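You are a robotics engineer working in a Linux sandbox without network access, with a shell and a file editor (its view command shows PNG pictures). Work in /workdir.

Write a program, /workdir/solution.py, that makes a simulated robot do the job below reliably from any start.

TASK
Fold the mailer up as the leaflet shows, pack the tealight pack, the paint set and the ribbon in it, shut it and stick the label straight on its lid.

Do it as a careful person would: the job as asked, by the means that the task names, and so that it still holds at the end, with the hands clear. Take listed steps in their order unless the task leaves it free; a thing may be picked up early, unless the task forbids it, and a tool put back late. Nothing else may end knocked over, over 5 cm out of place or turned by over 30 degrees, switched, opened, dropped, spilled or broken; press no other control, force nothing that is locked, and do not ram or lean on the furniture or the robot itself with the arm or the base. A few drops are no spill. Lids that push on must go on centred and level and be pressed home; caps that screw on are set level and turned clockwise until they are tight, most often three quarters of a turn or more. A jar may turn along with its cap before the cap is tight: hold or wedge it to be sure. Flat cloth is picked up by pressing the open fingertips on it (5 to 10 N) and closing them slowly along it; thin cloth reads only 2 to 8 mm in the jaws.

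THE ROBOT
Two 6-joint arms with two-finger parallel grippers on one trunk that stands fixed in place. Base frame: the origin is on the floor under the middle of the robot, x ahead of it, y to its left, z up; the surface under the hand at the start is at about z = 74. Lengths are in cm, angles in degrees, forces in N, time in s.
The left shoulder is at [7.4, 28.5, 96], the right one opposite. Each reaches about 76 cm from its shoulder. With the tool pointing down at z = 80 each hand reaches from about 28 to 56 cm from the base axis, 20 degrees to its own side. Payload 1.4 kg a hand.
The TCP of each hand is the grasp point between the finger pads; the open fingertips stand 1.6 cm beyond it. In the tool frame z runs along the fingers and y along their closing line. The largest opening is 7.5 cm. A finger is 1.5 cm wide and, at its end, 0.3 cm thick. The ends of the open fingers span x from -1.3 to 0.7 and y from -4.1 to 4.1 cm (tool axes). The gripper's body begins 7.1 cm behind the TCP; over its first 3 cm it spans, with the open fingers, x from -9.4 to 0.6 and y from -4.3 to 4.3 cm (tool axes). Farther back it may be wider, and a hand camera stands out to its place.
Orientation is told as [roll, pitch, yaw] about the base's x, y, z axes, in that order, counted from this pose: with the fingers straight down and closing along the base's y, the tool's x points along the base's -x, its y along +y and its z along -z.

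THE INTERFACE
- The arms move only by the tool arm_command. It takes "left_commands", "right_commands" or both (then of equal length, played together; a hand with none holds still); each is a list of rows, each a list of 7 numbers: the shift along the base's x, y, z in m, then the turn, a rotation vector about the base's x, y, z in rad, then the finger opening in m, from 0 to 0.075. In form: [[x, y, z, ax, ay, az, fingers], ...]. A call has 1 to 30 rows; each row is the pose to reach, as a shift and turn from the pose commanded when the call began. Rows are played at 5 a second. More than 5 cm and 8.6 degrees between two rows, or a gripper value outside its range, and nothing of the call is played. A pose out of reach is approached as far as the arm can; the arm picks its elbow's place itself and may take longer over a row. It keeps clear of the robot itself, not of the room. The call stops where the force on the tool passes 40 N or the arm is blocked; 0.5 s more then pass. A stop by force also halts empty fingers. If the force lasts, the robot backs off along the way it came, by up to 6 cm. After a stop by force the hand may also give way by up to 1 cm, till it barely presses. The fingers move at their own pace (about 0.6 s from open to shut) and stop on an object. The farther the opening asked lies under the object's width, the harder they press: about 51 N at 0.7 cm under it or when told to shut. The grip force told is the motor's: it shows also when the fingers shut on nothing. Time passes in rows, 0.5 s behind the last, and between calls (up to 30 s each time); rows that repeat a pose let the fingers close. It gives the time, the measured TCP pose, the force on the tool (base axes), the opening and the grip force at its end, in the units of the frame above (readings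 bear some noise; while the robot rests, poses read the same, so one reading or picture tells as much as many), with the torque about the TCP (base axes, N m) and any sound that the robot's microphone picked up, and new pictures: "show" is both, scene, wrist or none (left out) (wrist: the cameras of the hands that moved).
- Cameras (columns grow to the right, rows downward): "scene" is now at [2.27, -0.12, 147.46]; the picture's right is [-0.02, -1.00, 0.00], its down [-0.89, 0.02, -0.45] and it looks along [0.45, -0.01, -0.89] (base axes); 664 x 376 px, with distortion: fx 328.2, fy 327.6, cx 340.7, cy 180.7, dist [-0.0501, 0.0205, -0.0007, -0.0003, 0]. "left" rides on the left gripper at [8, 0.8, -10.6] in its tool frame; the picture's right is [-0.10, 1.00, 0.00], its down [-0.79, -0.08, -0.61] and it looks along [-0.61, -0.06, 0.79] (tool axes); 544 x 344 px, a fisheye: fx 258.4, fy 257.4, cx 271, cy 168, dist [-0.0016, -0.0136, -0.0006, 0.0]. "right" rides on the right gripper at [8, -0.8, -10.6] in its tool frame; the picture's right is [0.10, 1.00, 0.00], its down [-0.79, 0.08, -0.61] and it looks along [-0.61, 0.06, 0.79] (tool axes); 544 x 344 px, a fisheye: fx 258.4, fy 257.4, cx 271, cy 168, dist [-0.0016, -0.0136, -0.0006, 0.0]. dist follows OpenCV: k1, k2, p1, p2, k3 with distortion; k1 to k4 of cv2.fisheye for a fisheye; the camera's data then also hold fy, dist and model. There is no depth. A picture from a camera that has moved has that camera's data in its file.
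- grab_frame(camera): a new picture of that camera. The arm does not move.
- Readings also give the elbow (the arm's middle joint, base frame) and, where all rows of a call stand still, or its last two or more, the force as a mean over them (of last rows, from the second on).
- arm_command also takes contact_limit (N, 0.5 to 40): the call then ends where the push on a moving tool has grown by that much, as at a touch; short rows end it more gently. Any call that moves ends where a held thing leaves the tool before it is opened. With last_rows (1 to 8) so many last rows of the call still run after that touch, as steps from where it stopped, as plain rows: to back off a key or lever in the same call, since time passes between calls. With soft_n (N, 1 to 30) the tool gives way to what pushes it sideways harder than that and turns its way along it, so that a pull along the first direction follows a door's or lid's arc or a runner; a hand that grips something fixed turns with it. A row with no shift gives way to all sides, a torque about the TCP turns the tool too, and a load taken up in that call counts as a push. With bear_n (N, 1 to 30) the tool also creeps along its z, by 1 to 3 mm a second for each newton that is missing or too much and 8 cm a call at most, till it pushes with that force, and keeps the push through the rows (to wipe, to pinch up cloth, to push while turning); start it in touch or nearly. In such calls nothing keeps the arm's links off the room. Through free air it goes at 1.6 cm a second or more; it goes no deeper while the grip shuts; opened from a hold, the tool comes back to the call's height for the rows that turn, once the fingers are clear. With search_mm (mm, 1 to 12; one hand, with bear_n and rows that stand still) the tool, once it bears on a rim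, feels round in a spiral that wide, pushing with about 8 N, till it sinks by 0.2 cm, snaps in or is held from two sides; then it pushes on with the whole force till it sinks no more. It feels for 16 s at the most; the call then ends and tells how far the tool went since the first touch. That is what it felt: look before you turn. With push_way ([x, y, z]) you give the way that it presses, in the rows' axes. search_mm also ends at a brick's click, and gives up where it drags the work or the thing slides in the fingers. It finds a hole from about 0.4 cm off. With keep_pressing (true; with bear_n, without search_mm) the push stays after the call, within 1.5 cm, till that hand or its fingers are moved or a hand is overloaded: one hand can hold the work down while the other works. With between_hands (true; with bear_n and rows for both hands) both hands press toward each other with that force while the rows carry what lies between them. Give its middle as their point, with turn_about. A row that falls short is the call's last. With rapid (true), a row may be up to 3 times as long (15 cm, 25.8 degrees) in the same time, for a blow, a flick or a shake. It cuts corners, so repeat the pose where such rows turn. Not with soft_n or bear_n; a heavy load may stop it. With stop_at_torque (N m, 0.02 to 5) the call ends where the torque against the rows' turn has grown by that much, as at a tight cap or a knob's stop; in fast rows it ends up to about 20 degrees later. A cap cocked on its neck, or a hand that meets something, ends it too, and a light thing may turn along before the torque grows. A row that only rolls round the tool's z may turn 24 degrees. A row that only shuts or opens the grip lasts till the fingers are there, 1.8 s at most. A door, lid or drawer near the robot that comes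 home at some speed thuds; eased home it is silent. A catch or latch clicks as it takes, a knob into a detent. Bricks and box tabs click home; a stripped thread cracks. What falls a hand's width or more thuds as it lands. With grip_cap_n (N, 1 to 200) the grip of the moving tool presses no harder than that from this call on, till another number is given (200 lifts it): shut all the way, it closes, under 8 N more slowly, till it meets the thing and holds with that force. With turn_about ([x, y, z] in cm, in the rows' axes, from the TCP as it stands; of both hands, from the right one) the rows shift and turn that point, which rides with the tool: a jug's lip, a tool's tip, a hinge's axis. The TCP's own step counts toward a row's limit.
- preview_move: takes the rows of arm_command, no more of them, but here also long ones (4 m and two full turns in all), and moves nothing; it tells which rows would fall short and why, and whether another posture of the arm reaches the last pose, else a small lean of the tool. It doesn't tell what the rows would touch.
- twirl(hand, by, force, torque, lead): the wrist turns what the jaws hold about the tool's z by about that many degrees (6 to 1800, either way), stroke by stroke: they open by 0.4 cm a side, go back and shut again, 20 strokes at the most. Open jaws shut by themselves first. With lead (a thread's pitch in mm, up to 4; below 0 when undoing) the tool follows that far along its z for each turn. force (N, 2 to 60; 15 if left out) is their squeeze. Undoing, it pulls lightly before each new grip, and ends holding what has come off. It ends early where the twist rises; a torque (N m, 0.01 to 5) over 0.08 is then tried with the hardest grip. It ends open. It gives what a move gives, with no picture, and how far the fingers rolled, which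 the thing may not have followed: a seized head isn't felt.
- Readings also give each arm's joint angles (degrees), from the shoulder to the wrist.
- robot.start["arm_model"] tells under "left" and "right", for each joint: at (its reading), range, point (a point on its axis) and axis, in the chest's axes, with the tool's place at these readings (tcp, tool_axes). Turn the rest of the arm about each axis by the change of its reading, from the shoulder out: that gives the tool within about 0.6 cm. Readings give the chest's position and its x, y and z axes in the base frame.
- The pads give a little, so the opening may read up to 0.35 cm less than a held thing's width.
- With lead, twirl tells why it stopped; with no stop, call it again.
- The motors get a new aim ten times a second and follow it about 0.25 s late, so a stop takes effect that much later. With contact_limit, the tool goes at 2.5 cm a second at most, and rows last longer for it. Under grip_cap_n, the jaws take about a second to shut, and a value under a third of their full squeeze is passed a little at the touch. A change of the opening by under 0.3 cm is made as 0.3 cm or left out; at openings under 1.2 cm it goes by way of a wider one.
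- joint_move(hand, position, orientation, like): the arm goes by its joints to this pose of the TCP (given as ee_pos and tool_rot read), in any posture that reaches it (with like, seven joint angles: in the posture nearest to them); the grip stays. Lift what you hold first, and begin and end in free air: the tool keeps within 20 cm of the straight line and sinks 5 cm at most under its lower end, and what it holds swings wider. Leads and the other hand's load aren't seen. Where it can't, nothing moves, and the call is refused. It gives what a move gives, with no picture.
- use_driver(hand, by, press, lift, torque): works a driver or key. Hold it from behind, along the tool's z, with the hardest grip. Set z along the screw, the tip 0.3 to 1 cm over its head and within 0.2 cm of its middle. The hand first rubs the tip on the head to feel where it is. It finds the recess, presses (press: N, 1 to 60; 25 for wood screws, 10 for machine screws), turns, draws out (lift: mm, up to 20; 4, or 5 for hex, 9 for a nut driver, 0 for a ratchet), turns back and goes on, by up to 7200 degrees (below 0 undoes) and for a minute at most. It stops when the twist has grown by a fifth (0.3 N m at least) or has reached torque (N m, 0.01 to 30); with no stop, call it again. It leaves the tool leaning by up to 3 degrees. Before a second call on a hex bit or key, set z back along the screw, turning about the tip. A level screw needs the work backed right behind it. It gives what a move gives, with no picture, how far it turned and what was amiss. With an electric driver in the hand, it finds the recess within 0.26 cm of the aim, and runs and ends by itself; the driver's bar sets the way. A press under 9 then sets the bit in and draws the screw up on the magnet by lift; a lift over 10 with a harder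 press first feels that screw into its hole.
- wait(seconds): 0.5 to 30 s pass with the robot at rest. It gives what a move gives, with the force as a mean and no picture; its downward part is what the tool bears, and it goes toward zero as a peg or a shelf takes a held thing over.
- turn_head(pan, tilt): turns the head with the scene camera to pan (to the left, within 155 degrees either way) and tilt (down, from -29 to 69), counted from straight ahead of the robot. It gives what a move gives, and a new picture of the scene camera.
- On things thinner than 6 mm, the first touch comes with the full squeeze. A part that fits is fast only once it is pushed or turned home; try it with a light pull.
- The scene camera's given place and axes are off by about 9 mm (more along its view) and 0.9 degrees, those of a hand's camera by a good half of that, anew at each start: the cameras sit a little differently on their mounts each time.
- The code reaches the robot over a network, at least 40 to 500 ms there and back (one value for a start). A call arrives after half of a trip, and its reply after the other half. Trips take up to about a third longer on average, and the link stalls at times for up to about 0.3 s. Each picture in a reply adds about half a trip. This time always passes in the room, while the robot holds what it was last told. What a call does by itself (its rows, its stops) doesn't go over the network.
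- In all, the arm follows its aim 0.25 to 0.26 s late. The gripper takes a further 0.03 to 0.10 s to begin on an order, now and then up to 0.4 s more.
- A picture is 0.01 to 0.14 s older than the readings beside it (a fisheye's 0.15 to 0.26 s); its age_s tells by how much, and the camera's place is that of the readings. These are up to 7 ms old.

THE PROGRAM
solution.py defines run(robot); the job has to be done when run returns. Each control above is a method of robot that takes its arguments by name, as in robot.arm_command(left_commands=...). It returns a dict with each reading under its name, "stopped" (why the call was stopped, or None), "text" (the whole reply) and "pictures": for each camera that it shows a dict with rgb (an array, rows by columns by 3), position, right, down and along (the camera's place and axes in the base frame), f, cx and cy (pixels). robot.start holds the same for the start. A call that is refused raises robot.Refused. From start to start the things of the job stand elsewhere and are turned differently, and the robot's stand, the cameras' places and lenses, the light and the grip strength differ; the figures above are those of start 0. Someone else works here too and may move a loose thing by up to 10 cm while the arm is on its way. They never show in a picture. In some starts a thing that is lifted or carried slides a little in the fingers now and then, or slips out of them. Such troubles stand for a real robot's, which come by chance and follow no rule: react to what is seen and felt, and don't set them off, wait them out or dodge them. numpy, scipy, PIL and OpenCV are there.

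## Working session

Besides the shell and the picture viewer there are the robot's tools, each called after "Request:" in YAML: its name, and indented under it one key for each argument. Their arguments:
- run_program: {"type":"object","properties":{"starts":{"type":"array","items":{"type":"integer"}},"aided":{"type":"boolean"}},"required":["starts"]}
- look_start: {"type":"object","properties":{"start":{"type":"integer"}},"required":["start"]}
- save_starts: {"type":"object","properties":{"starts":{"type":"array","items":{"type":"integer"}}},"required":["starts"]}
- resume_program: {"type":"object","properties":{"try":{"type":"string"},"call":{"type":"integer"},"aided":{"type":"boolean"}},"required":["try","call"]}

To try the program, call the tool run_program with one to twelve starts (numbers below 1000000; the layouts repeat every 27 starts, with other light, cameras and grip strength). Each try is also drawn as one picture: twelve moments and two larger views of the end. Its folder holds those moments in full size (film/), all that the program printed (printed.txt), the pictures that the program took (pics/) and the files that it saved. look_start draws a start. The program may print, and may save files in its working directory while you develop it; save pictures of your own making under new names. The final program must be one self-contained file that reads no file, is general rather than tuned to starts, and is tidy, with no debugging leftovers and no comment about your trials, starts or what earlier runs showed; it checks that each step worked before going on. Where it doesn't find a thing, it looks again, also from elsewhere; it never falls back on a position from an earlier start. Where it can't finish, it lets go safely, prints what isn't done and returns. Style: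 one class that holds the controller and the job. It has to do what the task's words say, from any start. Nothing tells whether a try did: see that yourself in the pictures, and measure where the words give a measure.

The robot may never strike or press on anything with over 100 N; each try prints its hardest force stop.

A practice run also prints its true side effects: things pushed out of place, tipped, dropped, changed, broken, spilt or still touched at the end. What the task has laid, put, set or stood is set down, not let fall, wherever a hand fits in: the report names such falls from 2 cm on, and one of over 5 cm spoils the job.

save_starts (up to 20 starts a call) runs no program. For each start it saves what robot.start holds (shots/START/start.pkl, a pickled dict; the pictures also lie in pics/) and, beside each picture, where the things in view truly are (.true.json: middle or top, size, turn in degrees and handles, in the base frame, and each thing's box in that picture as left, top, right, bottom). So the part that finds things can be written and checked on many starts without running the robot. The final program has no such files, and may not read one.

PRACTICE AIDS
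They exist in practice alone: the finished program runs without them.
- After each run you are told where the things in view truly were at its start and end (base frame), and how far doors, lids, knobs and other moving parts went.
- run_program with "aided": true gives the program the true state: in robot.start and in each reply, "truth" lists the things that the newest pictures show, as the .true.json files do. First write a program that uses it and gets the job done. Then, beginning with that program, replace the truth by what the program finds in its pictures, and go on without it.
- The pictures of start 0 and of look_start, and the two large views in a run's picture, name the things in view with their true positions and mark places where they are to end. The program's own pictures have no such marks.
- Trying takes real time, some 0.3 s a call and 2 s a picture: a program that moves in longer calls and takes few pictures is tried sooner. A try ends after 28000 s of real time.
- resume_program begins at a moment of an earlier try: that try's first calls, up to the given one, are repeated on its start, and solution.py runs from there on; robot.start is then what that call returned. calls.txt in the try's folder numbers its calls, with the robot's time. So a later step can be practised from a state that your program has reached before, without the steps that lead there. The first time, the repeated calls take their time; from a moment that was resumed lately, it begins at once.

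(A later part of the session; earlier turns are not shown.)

```bash
cd /workdir; ls; wc -l src/*.py hook.py exp.py; cat src/1_head.py src/2_motion.py
```

```text
__pycache__
cal1.py
cal2.py
cal3.py
cal4.py
core.py
cs.py
cs2.py
cs3.py
dev.py
dry.py
dry2.py
ed.py
exp.py
exp_close.py
exp_ear.py
exp_label.py
exp_left.py
exp_lid.py
exp_pack.py
exp_pv.py
exp_roll.py
exp_side.py
exp_tuck.py
fit0.py
ft.py
geo.py
geo2.py
hook.py
job.py
kin.py
lay.py
lg.sh
loc_test.py
mk.sh
mont.py
o.sh
off.py
old
opt.py
out.sh
pics
pvfit.py
runs
shots
sm.sh
sn.py
snaps.py
solution.py
src
st
start0
sweep.py
t1.py
t10.py
t11.py
t12.py
t13.py
t2.py
t3.py
t4.py
t5.py
t6.py
t7.py
t8.py
t9.py
tips.py
tools.py
view
  149 src/1_head.py
  279 src/2_motion.py
  456 src/3_sight.py
  382 src/4_fold.py
  110 src/5_pack.py
  120 src/6_lid.py
   98 src/7_label.py
   77 src/8_job.py
  111 hook.py
    0 exp.py
 1782 total
"""Folds a roll-end mailer from its flat blank, packs three things in it, shuts it and labels its lid.

Lengths are in cm, angles in degrees and forces in N. The mailer's frame has its origin on the table under the middle
of the base panel, u toward the lid and v to the left. A waypoint is a dict with the fingertips' place (tip), the
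tool's axes (rot), the opening (grip) and the force and torque that the soft arm is to exert there (push).
"""
import re
from contextlib import suppress
from functools import partial
from types import SimpleNamespace

import cv2
import numpy as np
from scipy.ndimage import map_coordinates
from scipy.optimize import least_squares, minimize
from scipy.spatial.transform import Rotation

HANDS = ("left", "right")
SIDE = {"left": 1, "right": -1}
OTHER = {"left": "right", "right": "left"}
UP = np.array([0.0, 0.0, 1.0])
TABLE = 74.0

JOINTS = [0, 1, 3, 4, 5, 6]
DOWN = np.diag([-1.0, 1.0, -1.0])
TIP = np.array([0.0, 0.0, 1.6])
WRIST = np.array([4.4, 0.0, 16.63])
UPPER_ARM, FOREARM = 26.4, np.hypot(6, 24.5)
TIP_CORNERS = np.array([[0.67, 3.95, 1.6], [0.67, -3.95, 1.6]])
FRICTION = np.array([0.17, 0.68, 0.45, 0.3, 0.35, 0.33])
STIFFNESS = np.array([80.0, 80.0, 80.0, 10.0, 10.0, 10.0])

CARD = 0.29
LID_TOP = 6.6
# Panels of the flat blank: parent, the way from the crease to the free edge, corners (the first lies on the crease).
PANELS = {
    "base": (None, None, [(-5.62, -9.82), (5.62, -9.82), (5.62, 9.82), (-5.62, 9.82)]),
    "front": ("base", (-1, 0), [(-5.62, -9.45), (-11.85, -9.45), (-11.85, 9.45), (-5.62, 9.45)]),
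    "back": ("base", (1, 0), [(5.62, -9.45), (11.93, -9.45), (11.93, 9.45), (5.62, 9.45)]),
    "lid": ("back", (1, 0), [(11.93, -8.62), (22.95, -8.62), (22.95, 8.62), (11.93, 8.62)]),
    "tuck": ("lid", (1, 0), [(22.95, -8.2), (27, -8.2), (28.1, -7.6), (28.55, -6.4), (28.55, 6.4), (28.1, 7.6),
                             (27, 8.2), (22.95, 8.2)])}
SIDE_PANELS = {
    "front_ear": ("front", [(-5.9, 9.45), (-5.9, 14.6), (-10.3, 14.6), (-11.6, 12.2), (-11.6, 9.45)]),
    "back_ear": ("back", [(5.9, 9.45), (5.9, 14.6), (10.3, 14.6), (11.7, 12.2), (11.7, 9.45)]),
    "wing": ("lid", [(12.2, 8.62), (13.2, 10.8), (15, 12.7), (17.5, 13.8), (20.5, 13.8), (22.6, 8.62)]),
    "outer": ("base", [(-5.65, 9.82), (-5.65, 16.14), (5.65, 16.14), (5.65, 9.82)]),
    "top": ("{}_outer", [(-5.5, 16.14), (-5.3, 16.83), (5.3, 16.83), (5.5, 16.14)]),
    "inner": ("{}_top", [(-5.3, 16.83), (-5.1, 22.9), (5.1, 22.9), (5.3, 16.83)])}
PANELS.update({f"{hand}_{name}": (parent.format(hand), (0, side), [(u, side * v) for u, v in corners])
               for hand, side in SIDE.items() for name, (parent, corners) in SIDE_PANELS.items()})
RIMS = {name: np.vstack([np.linspace(a, b, int(np.hypot(*np.subtract(b, a)) / 0.6) + 1, endpoint=False)
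                         for a, b in zip(corners, np.roll(corners, -1, 0))])
        for name, (_, _, corners) in PANELS.items()}
FLAT = np.vstack(list(RIMS.values()))
# Points of the table that have to be free for the blank, to fold its right and left side, and to pack and shut it.
ROOM_BLANK = FLAT[FLAT[:, 0] > -4]
ROOM_RIGHT = np.vstack([ROOM_BLANK, [(u, -24) for u in range(3, 22, 3)], [(-3.5, 24)]])
ROOM_LEFT = np.array([(u, 28 if u > 3 else 34.5) for u in range(-3, 21, 3)] + [(u, -11) for u in (-3, 0, 3, 6)])
ROOM_TRAY = np.array([(u, v) for u in (-3, 0, 3, 6) for v in (-11, 11)])

# Each thing's size and the height that it is expected to lie at; for those to pack, their place across the mailer and
# the tool's outward lean there.
SIZES = {"tealight pack": (8.2, 4.2, 2.0), "paint set": (8.8, 3.2, 2.0), "ribbon": (5.2, 5.2, 1.8),
         "label": (6.6, 9.0, 0.0)}
BOARD, FEEDER = 0.9, 7.5
PLACES = {"tealight pack": (5.8, 13), "paint set": (-5.3, -10), "ribbon": (0.1, 0)}


def sin(angle):
    return np.sin(np.radians(angle))


def cos(angle):
    return np.cos(np.radians(angle))


def acos(value):
    return np.degrees(np.arccos(np.clip(value, -1, 1)))


def atan(y, x):
    return np.degrees(np.arctan2(y, x))


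def turn(vector):
    """Rotation matrix of a rotation vector."""
    return cv2.Rodrigues(np.radians(np.asarray(vector, float)))[0]


def turn_of(matrix):
    """Rotation vector of a rotation matrix."""
    return Rotation.from_matrix(matrix).as_rotvec(degrees=True)


def rpy(roll, pitch, yaw):
    return turn([0, 0, yaw]) @ turn([0, pitch, 0]) @ turn([roll, 0, 0]) @ DOWN


def facing(z, x):
    """Tool axes with the fingers along z and the camera toward x."""
    x = x - z * (z @ x)
    x = x / np.linalg.norm(x)
    return np.array([x, np.cross(z, x), z]).T


def lean(hand, yaw, out, back):
    """Tool axes with the camera turned outward by yaw and the wrist leaning out and back toward the robot."""
    return turn([-SIDE[hand] * out, -back, 0]) @ turn([0, 0, -SIDE[hand] * yaw]) @ DOWN


def sideways(hand, out, back):
    """Tool axes of a hand that reaches in from its side, with the jaws closing along u tilted up by back."""
    return turn([0, -back, 0]) @ lean(hand, 90, out, 0)


def label_grip(dip):
    """Tool axes of the left hand that has the label's near left corner between its fingers, dipping forward."""
    return turn([0, dip, 0]) @ turn([0, 0, -35]) @ facing(np.array([1.0, 0, 0]), np.array([0, -1.0, 0]))


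def waypoint(tip, rot, grip=0.0, push=(0, 0, 0), **more):
    return dict(tip=np.asarray(tip, float), rot=rot, grip=grip, push=push, **more)


def beside(goal, shift, **more):
    return {**goal, "tip": goal["tip"] + shift, "push": (0, 0, 0), **more}


def backed(goal, distance, **more):
    return beside(goal, -distance * goal["rot"][:, 2], **more)


def rolled(goal, angle, v):
    """The waypoint of a hand that tips the mailer over the line on the table at v."""
    spin = turn([-np.sign(v) * angle, 0, 0])
    return {**goal, "tip": spin @ (goal["tip"] - [0, v, 0]) + [0, v, 0], "rot": spin @ goal["rot"]}


class Job:
    def __init__(self, robot):
        self.robot = robot
        self.reply = robot.start
        self.arms = {hand: self.make_arm(hand) for hand in HANDS}
        self.scene_error = np.zeros(6)
        self.box = self.place = self.taken_from = self.slip = None
        self.angles, self.filled = {}, {}
        self.clicks = 0

    # ---------------------------------------------------------------- kinematics

    def make_arm(self, hand):
        side = SIDE[hand]
        arm = SimpleNamespace(
            hand=hand, limits=np.array(self.robot.start["arm_model"][hand]["range"])[JOINTS],
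            points=np.array([[6, 0, 91.9], [8, 0, 96], [8, 0, 122.4], [2, 0, 146.9], [2, 0, 154.29], [2, 0, 154.29]])
            + [0, 30 * side, 0], axes=np.array([[0, 0, -side], *[[0, 1, 0]] * 3, [-side, 0, 0], [0, 1, 0]], float),
            error=np.zeros(21), lag=np.array([-FRICTION, FRICTION]), way=np.zeros(6),
            grip=min(self.width(hand), 7.5), push=np.zeros(6), held_box=None, sent=self.read_pose(hand))
        arm.q = self.solve(arm, *arm.sent)[0]
        return arm

    @staticmethod
    def fk(arm, q):
        """TCP, tool axes, joint points and joint axes as the motors read them."""
        rot, shift, points, axes = np.eye(3), np.zeros(3), [], []
        for point, axis, angle in zip(arm.points, arm.axes, q):
            points.append(rot @ point + shift)
            axes.append(rot @ axis)
            rot = rot @ turn(axis * angle)
            shift = points[-1] - rot @ point
        rot = rot @ turn([90 * SIDE[arm.hand], 0, 0])
        return points[-1] + rot @ WRIST, rot, np.array(points), np.array(axes)

    @staticmethod
    def solve(arm, tcp, rot):
        """Joint readings for a pose of the TCP, and the reach that is left."""
        side, wrist = SIDE[arm.hand], tcp - rot @ WRIST - [6, 30 * SIDE[arm.hand], 96]
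        swing = atan(wrist[1], wrist[0])
        rot = turn([0, 0, -swing]) @ rot
        pitch, bend = atan(rot[0, 2], rot[2, 2]) % 360, acos(-side * rot[1, 2])
        out, up = np.hypot(*wrist[:2]) - 2 - 7.39 * sin(pitch), wrist[2] - 7.39 * cos(pitch)
        elbow = max(acos((out ** 2 + up ** 2 - UPPER_ARM ** 2 - FOREARM ** 2) / (2 * UPPER_ARM * FOREARM)), 5)
        shoulder = atan(out, up) - atan(FOREARM * sin(elbow), UPPER_ARM + FOREARM * cos(elbow))
        elbow += atan(6, 24.5)
        x = turn([side * bend, 0, 0]) @ turn([0, -pitch, 0]) @ rot[:, 0]
        return (np.array([-side * swing, shoulder, elbow, pitch - shoulder - elbow, bend, atan(-x[2], x[0])]),
                UPPER_ARM + FOREARM - np.hypot(out, up))

    def true_pose(self, arm, q, error=None):
        """Where the fingertips truly are at these joint readings."""
        error = arm.error if error is None else error
        tcp, rot = self.fk(arm, q + error[:6])[:2]
        mount = turn(error[9:12])
        rot = mount @ rot
        return arm.points[0] + mount @ (tcp - arm.points[0]) + error[6:9] + rot @ (TIP + error[18:21]), rot

    def ik(self, arm, tip, rot):
        """Joint readings that truly put the fingertips at this pose, and about how far it is within reach."""
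        error = arm.error
        mount = turn(error[9:12])
        tcp = arm.points[0] + mount.T @ (tip - rot @ (TIP + error[18:21]) - error[6:9] - arm.points[0])
        q, slack = self.solve(arm, tcp, mount.T @ rot)
        q -= error[:6]
        return q, min(slack, np.minimum(q - arm.limits[:, 0], arm.limits[:, 1] - q).min() / 4)

    def margin(self, hand, *goals):
        return min(self.ik(self.arms[hand], goal["tip"], goal["rot"])[1] for goal in goals)

    def read_pose(self, hand):
        return np.array(self.reply[hand + "_ee_pos"]), rpy(*self.reply[hand + "_tool_rot"])

    def read_joints(self, hand):
        return self.solve(self.arms[hand], *self.read_pose(hand))[0]

    def width(self, hand):
        return self.reply[hand + "_grip_width"]

    def where(self, hand):
        return self.true_pose(self.arms[hand], self.read_joints(hand))[0]

    def aim(self, hand):
        arm = self.arms[hand]
        return waypoint(*self.true_pose(arm, arm.q), arm.grip)

    # ---------------------------------------------------------------- motion

    def command_for(self, arm):
        """The row to command so that the soft joints come to arm.q and push with arm.push."""
        at, rot, points, axes = self.fk(arm, arm.q)
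        torque = np.cross(axes, (at + rot @ TIP - points) / 100) @ arm.push[:3] + axes @ arm.push[3:] / 100
        q = arm.q + arm.lag[0] + (arm.lag[1] - arm.lag[0]) * (arm.way + 1) / 2 + np.degrees(torque / STIFFNESS)
        return *self.fk(arm, np.clip(q, arm.limits[:, 0] + 0.5, arm.limits[:, 1] - 0.5))[:2], arm.grip

    def leg(self, arm, goal, step):
        """The rows that a waypoint needs, and the joint readings along a straight or (if free) a swung way to it."""
        tip, rot = self.true_pose(arm, arm.q)
        shift, spin = goal.get("tip", tip) - tip, turn_of(goal.get("rot", rot) @ rot.T)
        pace, first = goal.get("step", step), arm.q

        def straight(part):
            q, margin = self.ik(arm, tip + part * shift, turn(part * spin) @ rot)
            if margin < -2.5:
                raise RuntimeError(f"the {arm.hand} hand can't reach {np.round(tip + part * shift)}")
            return np.clip(q, arm.limits[:, 0] + 1, arm.limits[:, 1] - 1)

        last = straight(1)
        rows = max(goal.get("rows", 1), np.linalg.norm(shift) / pace, np.linalg.norm(spin) / min(6.0, 4 * pace))
        if goal.get("free"):
            return max(rows, abs(last - first).max() / 7), lambda part: first + part * (last - first)
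        return rows, straight

    def move(self, step=2.5, rest=1, frame=None, **paths):
        """Moves one or both hands through waypoints, in the base frame or in the one that frame gives for a hand."""
        options = {key: paths.pop(key) for key in list(paths) if key not in HANDS}
        paths = {hand: path if isinstance(path, list) else [path] for hand, path in paths.items()}
        rows, before = {hand: [] for hand in paths}, {hand: dict(vars(self.arms[hand])) for hand in paths}
        try:
            for index in range(max(map(len, paths.values()))):
                goals = {hand: path[index] if index < len(path) else {} for hand, path in paths.items()}
                self.add_rows(rows, {hand: self.placed(goal, frame(hand)) if frame else goal
                                     for hand, goal in goals.items()}, step)
        except RuntimeError:
            for hand, state in before.items():
                vars(self.arms[hand]).update(state)
            raise
        self.play({hand: poses + poses[-1:] * rest for hand, poses in rows.items()}, **options)

    def add_rows(self, rows, goals, step):
        legs, count = {}, 1
        for hand, goal in goals.items():
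            arm = self.arms[hand]
            needed, joints = self.leg(arm, goal, step)
            extra = np.r_[goal.get("push", arm.push), 0, 0, 0][:6] - arm.push
            legs[hand] = joints, arm.push, extra, arm.grip, goal.get("grip", arm.grip) - arm.grip
            count = max(count, needed, np.linalg.norm(extra[:3]) / 2.5)
        count = int(np.ceil(count - 0.01))
        for part in np.arange(1, count + 1) / count:
            for hand, (joints, push, extra, grip, wider) in legs.items():
                arm, q = self.arms[hand], joints(part)
                arm.way = np.clip(arm.way + (q - arm.q) / 0.1, -1, 1)
                arm.q, arm.push, arm.grip = q, push + part * extra, grip + part * wider
                rows[hand].append(self.command_for(arm))

    def commands(self, rows, margin=0.0):
        """The first rows as arm_command takes them, or nearer to the robot by a margin."""
        def row(origin, axes, tcp, rot, grip):
            return [*((tcp - origin - [margin, 0, margin / 2]) / 100), *np.radians(turn_of(rot @ axes.T)),
                    np.clip(grip, 0, 7.5) / 100]

        return {hand + "_commands": [row(*self.arms[hand].sent, *pose) for pose in poses[:30]]
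                for hand, poses in rows.items()}

    def within_reach(self, rows):
        """Shifts those of the first rows that would come too near the robot's body or the other arm."""
        for _ in range(10):
            rows = self.in_short_steps(rows)
            text = self.robot.preview_move(**self.commands(rows, 0.6))["text"]
            faults = re.findall(r"(left|right) hand would fall short: row ([\d, ]+)(.*)", text)
            if not faults:
                return rows
            for hand, numbers, reason in faults:
                for index in map(int, numbers.split(",")):
                    tcp, rot, grip = rows[hand][index - 1]
                    way = np.array([2, 0, 1] if "body" in reason else [0, SIDE[hand], 0] if "other arm" in reason
                                   else [40, 20 * SIDE[hand], 90] - tcp)
                    rows[hand][index - 1] = tcp + 0.6 * way / np.linalg.norm(way), rot, grip
        self.halt()
        raise RuntimeError("a move is out of reach")

    def halt(self):
        """Takes the plan back to where the arms have got to."""
        for hand, arm in self.arms.items():
            arm.q, arm.push = self.read_joints(hand), np.zeros(6)

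    def play(self, rows, **options):
        """Sends rows to the robot; goes on after a slight shortfall, and once after a stop that leaves no force."""
        stops = 0
        while len(next(iter(rows.values()))):
            rows = self.within_reach(rows)
            self.reply = self.robot.arm_command(**self.commands(rows), **options)
            text, stop = self.reply["text"], self.reply["stopped"]
            self.clicks += sum(heard.count("click") for heard in re.findall("heard:.*", text))
            short = re.search(r"row (\d+).*short by ([\d.]+) cm and ([\d.]+) degrees", text)
            done = int(short[1]) if short else 30
            for hand, poses in rows.items():
                self.arms[hand].sent = poses[:done][-1][:2]
            if stop or short and (float(short[2]) > 0.6 or float(short[3]) > 8):
                stops += "left the tool" not in (stop or "")
                for hand, arm in self.arms.items():
                    arm.sent = self.read_pose(hand)
                    rows.setdefault(hand, [self.command_for(arm)] * len(poses))
                row = re.search(r"row (\d+)", stop or "")
                if not row or stops > 1 or stops and max(map(self.strain, HANDS)) > 8:
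                    self.halt()
                    raise RuntimeError(f"a move was cut short: {stop or 'out of reach'}")
                done = max(int(row[1]) - 1, 0)
            rows = {hand: poses[done:] for hand, poses in rows.items()}

    def strain(self, hand):
        """How much harder the hand pushes than it is meant to."""
        return np.linalg.norm(self.reply[hand + "_wrist_force"]) - np.linalg.norm(self.arms[hand].push[:3])

    def in_short_steps(self, rows):
        """Puts further rows between those that lie farther apart than a row can go."""
        last, short = {hand: self.arms[hand].sent for hand in rows}, {hand: [] for hand in rows}
        for poses in zip(*rows.values()):
            steps = [(tcp - last[hand][0], turn_of(rot @ last[hand][1].T)) for hand, (tcp, rot, _) in zip(rows, poses)]
            count = 1 + int(max(max(np.linalg.norm(shift) / 4.8, np.linalg.norm(spin) / 8.2) for shift, spin in steps))
            for hand, (shift, spin), pose in zip(rows, steps, poses):
                short[hand] += [(last[hand][0] + shift * part, turn(spin * part) @ last[hand][1], pose[2])
                                for part in np.arange(1, count + 1) / count]
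                last[hand] = pose
        return short

    def settle(self, hand):
        """In free air: learns how far each joint trails and takes out what is left of the miss."""
        arm = self.arms[hand]
        for _ in range(3):
            if np.linalg.norm(self.where(hand) - self.aim(hand)["tip"]) < 0.1:
                return
            for joint, miss in enumerate(arm.q - self.read_joints(hand)):
                if abs(arm.way[joint]) == 1 and abs(miss) < 1.5:
                    arm.lag[int(arm.way[joint] > 0), joint] += miss
                if abs(miss) > 0.06:
                    arm.way[joint] = np.sign(miss)
            self.play({hand: [self.command_for(arm)] * 2})

    def park(self, *hands):
        """Takes hands well aside and opens them, unless one has the label."""
        self.move(step=4, **{hand: waypoint([30, 42 * SIDE[hand], 96], DOWN, 7.5 * (self.slip is None), free=True)
                             for hand in hands})

    # ---------------------------------------------------------------- the mailer's frame

    @staticmethod
    def at(points, box):
        """Base-frame place of points in the frame that stands on the table at box (x, y, yaw)."""
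        return np.asarray(points, float) @ turn([0, 0, box[2]]).T + [box[0], box[1], TABLE]

    def local(self, points):
        return (np.asarray(points, float) - [*self.box[:2], TABLE]) @ turn([0, 0, self.box[2]])

    def placed(self, goal, box):
        spin, goal = turn([0, 0, box[2]]), dict(goal)
        if "tip" in goal:
            goal["tip"], goal["rot"] = self.at(goal["tip"], box), spin @ goal["rot"]
        if "push" in goal:
            goal["push"] = (np.reshape(goal["push"], (-1, 3)) @ spin.T).ravel()
        return goal

    def box_for(self, hand):
        """The mailer's place; a hand that holds it keeps the one that it took hold in or has carried it to."""
        held = self.arms[hand].held_box
        return self.box if held is None else held

    def work(self, hand=None, path=None, **more):
        """Moves through waypoints in the mailer's frame."""
        self.move(frame=self.box_for, **({hand: path} if hand else {}), **more)

    def drive(self, hand, goal, tolerance=0.5, **more):
        """Goes to a waypoint against a crease, and pushes the harder the farther it falls short."""
        self.work(hand, goal, **more)
        arm = self.arms[hand]
        way = arm.push[:3] / np.linalg.norm(arm.push[:3])
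        for _ in range(4):
            miss = (self.aim(hand)["tip"] - self.where(hand)) @ way
            if miss < tolerance:
                return
            self.move(**{hand: dict(push=arm.push[:3] + way * min(1.3 * miss, 2.5))})

    @staticmethod
    def folded(name, points, angles):
        """Mailer-frame place of points of a panel, given as in the flat blank with their height over its middle."""
        points = np.asarray(points, float)
        while name != "base":
            parent, (du, dv), corners = PANELS[name]
            if angles.get(name):
                crease = np.r_[corners[0], 0]
                points = (points - crease) @ turn(np.array([dv, -du, 0]) * angles[name]).T + crease
            name = parent
        return points + [0, 0, CARD / 2]

    def poke(self, name, u, v, angles, rot, gap, force=0.0, grip=0.0, finger=0, **more):
        """The waypoint where the fingertips, or one of them, push the outside of a panel folded to these angles."""
        point, ahead = self.folded(name, [(u, v, -gap), (u, v, 1 - gap)], angles)
        return waypoint(point + finger * rot[:, 1] * grip / 2, rot, grip, force * (ahead - point), **more)
```

```bash
cd /workdir; cat src/3_sight.py
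```

```text
    # ---------------------------------------------------------------- cameras

    @staticmethod
    def project(camera, points):
        x, y, z = np.moveaxis((np.asarray(points, float) - camera.position) @ camera.axes, -1, 0)
        k = camera.dist
        if camera.fisheye:
            radius = np.hypot(x, y) + 1e-12
            angle = np.minimum(np.arctan2(radius, z), 1.6)
            t = angle * angle
            scale = angle * (1 + t * (k[0] + t * (k[1] + t * (k[2] + t * k[3])))) / radius
            a, b = x * scale, y * scale
        else:
            a, b = x / np.maximum(z, 1e-3), y / np.maximum(z, 1e-3)
            t = np.minimum(a * a + b * b, 2.5)
            scale = 1 + t * (k[0] + t * (k[1] + t * k[4]))
            a, b = (a * scale + 2 * k[2] * a * b + k[3] * (t + 2 * a * a),
                    b * scale + k[2] * (t + 2 * b * b) + 2 * k[3] * a * b)
        return np.stack([a, b], -1) * camera.focal + camera.centre

    @staticmethod
    def shifted(camera, error):
        return SimpleNamespace(**{**vars(camera), "position": camera.position + error[:3],
                                  "axes": turn(error[3:]) @ camera.axes})

    def hand_camera(self, arm, camera, error):
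        tip, rot = self.true_pose(arm, camera.q, error)
        return tip + rot @ (camera.mount[0] + error[12:15]), rot @ turn(error[15:18]) @ camera.mount[1]

    def look(self, name="scene"):
        """A new picture of that camera with the place where the camera truly is."""
        shot = self.robot.grab_frame(camera=name)["pictures"][name]
        axes = Rotation.from_matrix(np.array([shot["right"], shot["down"], shot["along"]]).T).as_matrix()
        camera = SimpleNamespace(
            rgb=shot["rgb"], position=np.array(shot["position"]), axes=axes, dist=shot["dist"],
            fisheye=shot["model"] == "fisheye", focal=np.array([shot["f"], shot["fy"]]),
            centre=np.array([shot["cx"], shot["cy"]]))
        if name == "scene":
            return self.shifted(camera, self.scene_error)
        arm = self.arms[name]
        camera.q = self.read_joints(name)
        tcp, rot = self.fk(arm, camera.q)[:2]
        camera.mount = rot.T @ (camera.position - tcp) - TIP, rot.T @ axes
        camera.position, camera.axes = self.hand_camera(arm, camera, arm.error)
        return camera

    @staticmethod
    def sample(image, pixels):
        return map_coordinates(np.asarray(image, np.float32), [pixels[..., 1], pixels[..., 0]], order=1)

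    @staticmethod
    def channels(camera):
        return np.moveaxis(cv2.GaussianBlur(camera.rgb.astype(np.float32), (0, 0), 0.7) + 4, -1, 0)

    def card_colours(self, camera):
        """Masks of the pink card and the wood, and a picture that is bright on the card."""
        red, green, blue = self.channels(camera)
        tint, lit = np.log(red * blue / green ** 2), red + green + blue > 150
        return (np.float32(lit & (tint > 0.18) & (tint < 0.9)), np.float32(lit & (tint < 0.05) & (red > 1.2 * blue)),
                red + blue - 2 * green)

    def free_mask(self, camera):
        """The pixels that show the bare table or the card."""
        red, green, blue = self.channels(camera)
        warmth = np.log(red / blue)
        return ((warmth > np.percentile(warmth[self.card_colours(camera)[1] > 0], 70) - 0.26)
                | (red * blue > 1.08 * green ** 2) & (red > 1.15 * green))

    # ---------------------------------------------------------------- seeing the mailer

    def rims(self, angles, eye):
        """Points round each panel, on the face that is seen from eye, in the mailer's frame."""
        rims = []
        for name, rim in RIMS.items():
            points = self.folded(name, np.vstack([[*rim[0], 1], np.c_[rim, np.zeros(len(rim))]]), angles)
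            normal = points[0] - points[1]
            rims.append(points[1:] + normal * np.sign((eye - points[1]) @ normal) * CARD / 2)
        return np.vstack(rims)

    @staticmethod
    def per_panel(points):
        return np.split(points, np.cumsum([len(rim) for rim in RIMS.values()])[:-1])

    def silhouette(self, pixels, shape):
        mask = np.zeros(shape[:2], np.float32)
        for polygon in self.per_panel(np.round(np.clip(pixels, -2000, 2000) * 8).astype(np.int32)):
            cv2.fillPoly(mask, [polygon], 1, shift=3)
        return mask

    def outline(self, pixels, shape):
        """Which of the rims' pixels lie on the mailer's outline, and the way out of it at each."""
        mask = self.silhouette(pixels, shape)
        across = np.vstack([np.roll(rim, -1, 0) - np.roll(rim, 1, 0) for rim in self.per_panel(pixels)])
        across = across[:, ::-1] * [1, -1] / (np.linalg.norm(across, axis=1)[:, None] + 1e-9)
        outward = self.sample(mask, pixels - 3 * across) - self.sample(mask, pixels + 3 * across)
        index = np.nonzero((abs(outward) > 0.9) & (pixels > 5).all(1) & (pixels < np.array(shape[1::-1]) - 5).all(1))[0]
        return index, across[index] * np.sign(outward[index])[:, None]

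    def fit_outline(self, camera, draw, guesses, spread):
        """Fits the numbers x for which draw(x), the rims' pixels, follow the card's edges in the picture."""
        pink, wood, bright = self.card_colours(camera)
        index, across = self.outline(draw(np.zeros(len(spread))), pink.shape)
        score = pink - wood

        def overlap(x):
            pixels = draw(x)[index]
            return sum(gap / abs(gap) * self.sample(score, pixels - gap * across).sum() for gap in (-7, -3, 3, 7))

        x = max(guesses, key=overlap)
        for span in (12, 8, 5, 3, 3):
            pixels = draw(x)
            index, across = self.outline(pixels, pink.shape)
            lines = pixels[index, None] + np.arange(-span - 3, span + 3.01, 0.25)[:, None] * across[:, None]
            profile = self.sample(bright, lines)
            drop = (profile[:, :-6] - profile[:, 6:])[:, 9:-9]
            edge, each = drop.argmax(1) + 12, np.arange(len(lines))
            good = ((self.sample(pink, lines[each, edge - 10]) > 0.9) & (drop.max(1) > 8)
                    & (self.sample(wood, lines[each, edge + 12]) > 0.5))
            if good.sum() < 20:
                return None
            seen = lines[each, edge][good]

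            def misses(more):
                return np.r_[((draw(x + more)[index[good]] - seen) * across[good]).sum(1), (x + more) / spread]

            fit = least_squares(misses, np.zeros(len(x)), loss="soft_l1", f_scale=0.5, ftol=1e-3)
            x = fit.x = x + fit.x
        fit.matched = (abs(fit.fun[:good.sum()]) < 1.2).sum()
        fit.wrong = ((self.sample(wood, pixels[index] - 4 * across) > 0.9)
                     | (self.sample(pink, pixels[index] + 4 * across) > 0.9)).sum()
        return fit

    def fit_mailer(self, camera, loose, reach):
        """Fits the mailer's place, within reach of where it was, and the angles of the loose creases."""
        eye = self.local(camera.position)
        rims = self.rims(self.angles, eye)

        def angles(x):
            return {**self.angles, **{name: self.angles.get(name, 0) + more for name, more in zip(loose, x[3:])}}

        def draw(x):
            return self.project(camera, self.at(self.rims(angles(x), eye) if x[3:].any() else rims, self.box + x[:3]))

        shifts = np.arange(-reach, reach + 0.1, 1.0)
        fit = self.fit_outline(camera, draw, [np.r_[x, y, yaw, np.zeros(len(loose))] for x in shifts for y in shifts
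                                              for yaw in np.arange(-reach, reach + 0.1, 2) * 3],
                               np.r_[5, 5, 15, [6] * len(loose)])
        if fit:
            fit.box, fit.angles = self.box + fit.x[:3], angles(fit.x)
        return fit

    def locate(self, *loose):
        """Looks where the mailer is now and how far the loose creases are bent; gives how far it had moved."""
        for reach in (2, 12):
            fit = self.fit_mailer(self.look(), loose, reach)
            if fit and fit.matched > max(20, 2 * fit.wrong):
                self.box, self.angles = fit.box, fit.angles
                return np.linalg.norm(fit.x[:3] / [1, 1, 4])
        raise RuntimeError("the mailer doesn't look as it should")

    def relocate(self, creases):
        """Finds the mailer again when it isn't known how far these creases are bent."""
        camera = self.look()
        if self.angles.get("front", 0) > 60 and self.angles.get("right_inner", 0) < 85:
            self.angles["front"] = 60
        for name in [*creases, *creases[:-1]]:
            known, fits = self.angles, []
            for angle in (known.get(name, 0), -10, 15, 40, 65, 90):
                self.angles = {**known, name: angle}
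                fits.append(self.fit_mailer(camera, [name], 4))
            best = max(filter(None, fits), key=lambda fit: fit.matched - 2 * fit.wrong, default=None)
            self.box, self.angles = (best.box, best.angles) if best else (self.box, known)

    def cut_edges(self, camera):
        """A picture that is bright on the pale, upturned edges of the card."""
        red, green, _ = self.channels(camera)
        thin = cv2.morphologyEx(np.log(green / red), cv2.MORPH_TOPHAT, np.ones((5, 5)))
        on_card = cv2.morphologyEx(self.card_colours(camera)[0], cv2.MORPH_CLOSE, np.ones((5, 5)))
        return cv2.GaussianBlur(thin * on_card, (0, 0), 0.8)

    def is_bent(self, name):
        """Tells whether an ear or a wing stands at a right angle: by its outline or, over the card, by its cut edge."""
        camera, index = self.look(), list(RIMS).index(name)
        (pink, wood, _), edges = self.card_colours(camera), self.cut_edges(camera)

        def evidence(angle):
            points = self.rims({**self.angles, name: angle}, self.local(camera.position))
            pixels = self.project(camera, self.at(points, self.box))
            if "front" not in name:
                return (self.silhouette(pixels, pink.shape) * (pink - wood)).sum() / 1000
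            upper = (abs(RIMS[name][:, 1]) > 10.4) & (self.per_panel(points)[index][:, 2] > 4)
            return self.sample(edges, self.per_panel(pixels)[index][upper]).mean()

        return max(map(evidence, range(-40, 60, 7))) < max(map(evidence, range(75, 111, 7))) + 0.008

    def is_shut(self):
        """Tells whether the lid's bright top reaches right up to the front wall's cut edge, which lies bare."""
        camera, v = self.look(), np.r_[-7:-1.9:0.25, 2:7.1:0.25]

        def mean(image, u, height):
            points = np.c_[np.full_like(v, u), v, np.full_like(v, height)]
            return self.sample(image, self.project(camera, self.at(points, self.box))).mean()

        red, edges = self.channels(camera)[0], self.cut_edges(camera)
        strength, u = max((mean(edges, u, 6.4), u) for u in np.arange(-6.4, -4.9, 0.1))
        lid, seam, wall = mean(red, u + 4, 6.4), mean(red, u + 0.7, 6.4), mean(red, u, 3.5)
        return strength > 0.025 and abs(seam - lid) < 0.4 * abs(wall - lid) + 0.03 * lid

    def plan_view(self, camera, image, height, size=0.5):
        """The image as seen from above on a level at this height over the table, and each cell's x and y."""
        x, y = np.meshgrid(np.arange(-10, 110, size), np.arange(-75, 75, size), indexing="ij")
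        return self.sample(image, self.project(camera, np.stack([x, y, np.full_like(x, TABLE + height)], -1))), x, y

    def find_blank(self, camera):
        plan, x, y = self.plan_view(camera, self.card_colours(camera)[0], CARD)
        best = 0.75, None
        for yaw in range(-180, 180, 3):
            shape = self.silhouette((FLAT @ turn([0, 0, yaw])[:2, :2].T * 2 + 64)[:, ::-1], (129, 129))
            _, score, _, (column, row) = cv2.minMaxLoc(cv2.matchTemplate(plan, shape, cv2.TM_CCOEFF_NORMED))
            if score > best[0]:
                best = score, np.array([x[row + 64, 0], y[0, column + 64], yaw])
        return best[1]

    # ---------------------------------------------------------------- seeing the other things

    def thing_mask(self, camera, name):
        """The pixels in that thing's colour; of the tealight pack, only the orange sides stand out."""
        red, green, blue = self.channels(camera)
        if name == "tealight pack":
            return np.uint8((blue < 0.55 * green) & (red > 1.15 * green) & (red < 1.9 * green))
        light = np.median(green[self.card_colours(camera)[1] > 0])
        mask = np.uint8({"paint set": (green > 1.1 * red) & (green > 1.04 * blue) & (green > 25),
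                         "ribbon": (red > 1.75 * green) & (red > 50),
                         "label": (blue > 0.8 * red) & (green > 0.87 * red) & (green > 0.85 * light)}[name])
        mask = cv2.morphologyEx(mask, cv2.MORPH_CLOSE, np.ones((3, 3)))
        return cv2.drawContours(mask, cv2.findContours(mask, cv2.RETR_EXTERNAL, cv2.CHAIN_APPROX_NONE)[0], -1, 1, -1)

    @staticmethod
    def corners(name, margin=0.0):
        """That thing's lower and upper ring of corners about its middle."""
        ring = np.array([[1, 1], [-1, 1], [-1, -1], [1, -1]])
        if name == "ribbon":
            ring = np.array([[cos(angle), sin(angle)] for angle in range(0, 360, 15)])
        return np.array([np.c_[ring, np.full(len(ring), z)] for z in (-1, 1)]) * (np.array(SIZES[name]) / 2 + margin)

    def fit_thing(self, camera, name, mask, centre, rot, ways, guesses=()):
        """Shifts and turns a thing by amounts of the given ways till it covers the mask; a full match scores 1."""
        axes = facing((centre - camera.position) / np.linalg.norm(centre - camera.position), rot @ [0.6, 0.7, 0.1])
        depth, cells = (centre - camera.position) @ axes[:, 2], np.moveaxis(np.mgrid[-100:100, -100:100], 0, -1) / 10
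        seen = self.sample(mask, self.project(camera, centre + cells[..., ::-1] @ axes[:, :2].T))
        rings = np.array([self.corners(name), self.corners(name, 0.7)])

        def pose(amounts):
            return centre + amounts @ ways[:, :3], turn(amounts @ ways[:, 3:]) @ rot

        def mismatch(amounts):
            middle, spin = pose(amounts)
            points = (rings @ spin.T + middle - camera.position) @ axes
            thing, around = np.int32((points[..., :2] / points[..., 2:] * depth * 10 + 100) * 16)
            drawn = np.zeros(seen.shape, np.float32)
            cv2.fillConvexPoly(drawn, cv2.convexHull(np.vstack(around)), -1, shift=4)
            cv2.fillConvexPoly(drawn, cv2.convexHull(np.vstack(thing)), 1, shift=4)
            if name == "tealight pack":
                cv2.fillConvexPoly(drawn, thing[1], -1, shift=4)
            return 1e-3 * amounts @ amounts - (drawn * seen).sum() / max((drawn > 0).sum(), 1)

        amounts = min([np.zeros(len(ways)), *guesses], key=mismatch)
        for size in (1, 0.4):
            simplex = amounts + np.vstack([np.zeros(len(ways)), np.eye(len(ways)) * size])
            fit = minimize(mismatch, amounts, method="Nelder-Mead", options=dict(initial_simplex=simplex, xatol=0.03))
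            amounts = fit.x
        return SimpleNamespace(centre=pose(amounts)[0], rot=pose(amounts)[1], score=-fit.fun)

    def plausible(self, camera, name, fit):
        """The tealight pack has a pale, printed top; a label that isn't on the lid has the dark feeder behind it."""
        red, green, blue = self.channels(camera)
        grid = np.mgrid[-3:3.1:0.25, -1.5:1.6:0.25, 1:2].reshape(3, -1).T * [1, 1, SIZES[name][2] / 2]
        top, behind = (self.project(camera, points + fit.centre) for points in (grid @ fit.rot.T, grid / 2 + [6, 0, 0]))
        dark, light = np.percentile(self.sample(green, top), [3, 70])
        if name == "tealight pack":
            return np.median(self.sample(blue / red, top)) > 0.66 and dark < 0.85 * light
        return (name != "label" or self.in_tray(fit.centre)
                or self.sample((green < 0.65 * light) & (blue > 0.85 * red) & (green > 12), behind).mean() > 0.6)

    def find_thing(self, camera, name, level):
        """The best match for a thing that lies flat about this high over the table, or None."""
        mask, height = self.thing_mask(camera, name), level + SIZES[name][2] / 2
        plan, x, y = self.plan_view(camera, mask, height)
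        _, _, blobs, middles = cv2.connectedComponentsWithStats(np.uint8(plan > 0.3))
        ways = np.diag([1.5, 1.5, 0, 0, 0, 40])[[0, 1, 5]]
        steps, yaws = np.arange(-3, 3.1, 0.5), [0] if name == "ribbon" else np.arange(-90, 90, 18) / 40
        guesses, fits = [np.array([a, b, yaw]) for a in steps for b in steps for yaw in yaws], []
        for area, (column, row) in zip(blobs[1:, 4] / 4, middles[1:]):
            centre = np.array([x[0, 0] + row / 2, y[0, 0] + column / 2, TABLE + height])
            near = 20 < centre[0] < 80 and abs(centre[1]) < 66
            if 2 < area < 90 and near and self.in_tray(centre) == (level == LID_TOP):
                fits.append(self.fit_thing(camera, name, mask, centre, np.eye(3), ways, guesses))
        found = max((fit for fit in fits if fit.score > (0.55 if name == "label" else 0.45)
                     and self.plausible(camera, name, fit)), key=lambda fit: fit.score, default=None)
        if not found:
            return None
        around = self.project(camera, self.corners(name, 1)[0] @ found.rot.T + found.centre + UP)
        if level == BOARD and self.sample(self.free_mask(camera), around).mean() > 0.7:
            return self.find_thing(camera, name, 0)
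        found.yaw = (atan(found.rot[1, 0], found.rot[0, 0]) + 90) % 180 - 90
        return found

    def radial(self, hand, point, **more):
        """The waypoint at this point with the tool leaning toward that hand's shoulder as little as reach allows."""
        away = point - self.arms[hand].points[0]
        goals = [waypoint(point, rpy(0, -back, atan(away[1], away[0])), **more) for back in range(5, 61, 5)]
        return next((goal for goal in goals if self.margin(hand, goal) > 1), None)

    def seek(self, hand, name, level, neighbours=()):
        """Finds a thing with a hand's camera: where the scene camera sees it or its neighbours, else all round."""
        self.park(hand)
        scene = self.look()
        hints = [found.centre[:2] for found in (self.find_thing(scene, each, level) for each in (name, *neighbours))
                 if found]
        round_about = np.array([(45, 26), (62, 28), (60, 48), (42, 50), (34, 36), (52, 38)]) * [1, SIDE[hand]]
        for spot in [*hints, *round_about]:
            away = spot - self.arms[hand].points[0, :2]
            goal = self.radial(hand, np.r_[spot - 6 * away / np.linalg.norm(away), TABLE + level + 10], grip=7.5,
                               free=True)
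            if goal:
                self.move(step=3.5, rest=2, **{hand: goal})
                found = self.find_thing(self.look(hand), name, level)
                if found:
                    return found
        raise RuntimeError(f"the {name} was not found")

    def in_tray(self, point):
        return (abs(self.local(point)[:2]) < [6.5, 10]).all()

    def choose_place(self, needs, best):
        """The place for the mailer nearest to the best one for the arms where the points in needs are clear."""
        self.park(*HANDS)
        self.locate()
        camera = self.look()
        rims = self.project(camera, self.at(self.rims(self.angles, 100 * UP), self.box))
        free, x, y = self.plan_view(camera, self.free_mask(camera) + self.silhouette(rims, camera.rgb.shape), 0)
        free = cv2.morphologyEx(np.uint8(free > 0.5), cv2.MORPH_CLOSE, np.ones((3, 3)))
        room = (cv2.distanceTransform(free, cv2.DIST_L2, 5) - cv2.distanceTransform(1 - free, cv2.DIST_L2, 5)) / 2
        needs = needs @ turn([0, 0, -best[2]])[:2, :2]

        def cost(place):
            clear = self.sample(room, (needs + place - [x[0, 0], y[0, 0]])[:, ::-1] * 2).min()
            return 8 * max(0, 1.5 - clear) + np.linalg.norm((place - best[:2]) * [2, 1])

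        return np.r_[min(np.mgrid[38:43.1:0.5, -12:14.1:0.5].reshape(2, -1).T, key=cost), best[2]]

    # ---------------------------------------------------------------- calibration

    def camera_from_blank(self, camera):
        """Where the camera is if the flat blank lies at self.box, with the weight of that estimate, or None."""
        rims, shifts = self.at(self.rims({}, 100 * UP), self.box), np.arange(-4.2, 4.3, 0.6)
        fit = self.fit_outline(camera, lambda error: self.project(self.shifted(camera, error), rims),
                               [np.array([x, y, 0, 0, 0, yaw]) for x in shifts for y in shifts for yaw in (-4, 0, 4)],
                               np.full(6, 20))
        if not fit or fit.matched < max(55, 3 * fit.wrong):
            return None
        spread = 2.0 * np.linalg.inv(fit.jac.T @ fit.jac) + np.diag([0.06] * 3 + [0.15] * 3) ** 2
        return self.shifted(camera, fit.x), np.linalg.cholesky(np.linalg.inv(spread)).T

    def find_fingertips(self, cameras):
        """Pixels of the open fingers' tips, which stand dark in every picture of a hand's camera."""
        image = cv2.GaussianBlur(np.median([c.rgb.max(2) for c in cameras], 0).astype(np.float32), (0, 0), 0.6)
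        mounted = SimpleNamespace(**{**vars(cameras[0]), "position": cameras[0].mount[0] + TIP,
                                     "axes": cameras[0].mount[1]})
        found = []
        for left, top in self.project(mounted, TIP_CORNERS).astype(int) - 28:
            window = image[top:top + 70, left:left + 56]
            labels = cv2.connectedComponents((window < np.percentile(window, 12) + 45).astype(np.uint8))[1]
            rows, columns = np.nonzero(labels == np.bincount(labels[-1])[1:].argmax() + 1)
            point = np.array([columns[rows <= rows.min() + 1].mean(), rows.min()])
            line = point + np.arange(-4, 4.01, 0.1)[:, None] * [0, 1]
            profile = self.sample(window, line)
            point = line[np.argmax(profile < (profile[:10].mean() + profile[-10:].mean()) / 2)]
            line = point + [0, 1.5] + np.arange(-5, 5.01, 0.25)[:, None] * [1, 0]
            profile = self.sample(window, line)
            weight = np.clip(min(profile[0], profile[-1]) - profile - 10, 1e-6, None)
            found.append([left + weight @ line[:, 0] / weight.sum(), top + point[1]])
        return mounted, np.array(found)

    def survey_poses(self, hand, count=8):
        """Well-reached poses, as unlike as may be, from which that hand's camera sees the blank."""
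        arm, side, random = self.arms[hand], SIDE[hand], np.random.default_rng(0)
        poses, joints = [], []
        for sample in random.uniform([-30, -35, 0, -9, -10, 6], [30, 10, 100, 10, 14, 15], (3000, 6)):
            roll, pitch, yaw, u, v, height = sample
            tip, rot = self.at([u, side * v, height], self.box), rpy(roll, pitch, -side * yaw)
            sight, eye, wrist = rot @ [-0.35, 0, 0.94], tip + rot @ [8, 0, -12.2], tip + rot @ [-4.4, 0, -18]
            target = self.local(eye + sight * (TABLE - eye[2]) / sight[2])
            q, margin = self.ik(arm, tip, rot)
            if (len(poses) < 60 and np.linalg.norm(target - [3, 0, 0]) < 14 and min(eye[0], wrist[0]) > 23
                    and eye[2] > TABLE + 14 and margin > 2):
                poses.append(waypoint(tip, rot, 7.5, free=True))
                joints.append(q / [10, 15, 20, 20, 20, 30])
        chosen, joints = [0], np.array(joints)
        while len(chosen) < count:
            chosen.append(np.linalg.norm(joints[:, None] - joints[chosen], axis=2).min(1).argmax())
        return [poses[index] for index in sorted(chosen, key=lambda index: joints[index, 0])]

    def calibrate(self, scene, views):
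        """Fits both arms, the cameras' mounts and the blank's place to pictures of the blank."""
        fixes = {hand: list(filter(None, map(self.camera_from_blank, views[hand]))) for hand in HANDS}
        scene_fix = self.camera_from_blank(scene)
        if scene_fix is None or min(map(len, fixes.values())) < 4:
            return False
        tips = {hand: self.find_fingertips(views[hand]) for hand in HANDS}
        spread = np.r_[0.6, 0.8, 0.8, 2, 2, 2.5, [0.5] * 3, [0.7] * 3, [0.35] * 3, [0.4] * 3, [0.1] * 3]

        def moved(camera, change):
            spin, centre = turn([0, 0, change[2]]), np.r_[self.box[:2], 0]
            return spin @ (camera.position - centre) + centre + [*change[:2], 0], spin @ camera.axes, spin

        def gap(position, axes, camera, change):
            seen, seen_axes, spin = moved(camera, change)
            return np.r_[spin.T @ (position - seen), spin.T @ np.degrees(cv2.Rodrigues(axes @ seen_axes.T)[0].ravel())]

        def misses(x):
            out = [gap(scene.position, scene.axes, scene_fix[0], x[42:]) / ([0.8] * 3 + [0.9] * 3)]
            for hand, error in zip(HANDS, (x[:21], x[21:42])):
                out += [weight @ gap(*self.hand_camera(self.arms[hand], seen, error), seen, x[42:])
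                        for seen, weight in fixes[hand]]
                mounted, pixels = tips[hand]
                out += [(self.project(self.shifted(mounted, error[12:18]), TIP_CORNERS) - pixels).ravel() / 0.5,
                        error / spread]
            return np.concatenate(out)

        fit = least_squares(misses, np.zeros(45), loss="soft_l1", f_scale=2.0, ftol=1e-4)
        self.arms["left"].error, self.arms["right"].error = fit.x[:21], fit.x[21:42]
        position, axes, _ = moved(scene_fix[0], fit.x[42:])
        self.scene_error = np.r_[position - scene.position, turn_of(axes @ scene.axes.T)]
        self.box = self.box + fit.x[42:]
        return True

    def survey(self):
        """Finds the blank and calibrates the robot on it; begins again if the blank moves meanwhile."""
        self.park(*HANDS)
        for pan, tilt in ((0, 60), (0, 60), (0, 55), (15, 60), (-15, 60)):
            self.reply = self.robot.turn_head(pan=pan, tilt=tilt)
            scene, views = self.look(), {hand: [] for hand in HANDS}
            self.box = self.find_blank(scene)
            if self.box is None:
                continue
            for hand in HANDS:
                for goal in self.survey_poses(hand):
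                    self.move(step=3.5, rest=2, **{hand: goal})
                    views[hand].append(self.look(hand))
                self.park(hand)
            first, last = self.fit_mailer(scene, (), 2), self.fit_mailer(self.look(), (), 2)
            if first and last and abs(first.box - last.box).max() < 0.4 and self.calibrate(scene, views):
                return
        raise RuntimeError("the flat mailer was not found")
```

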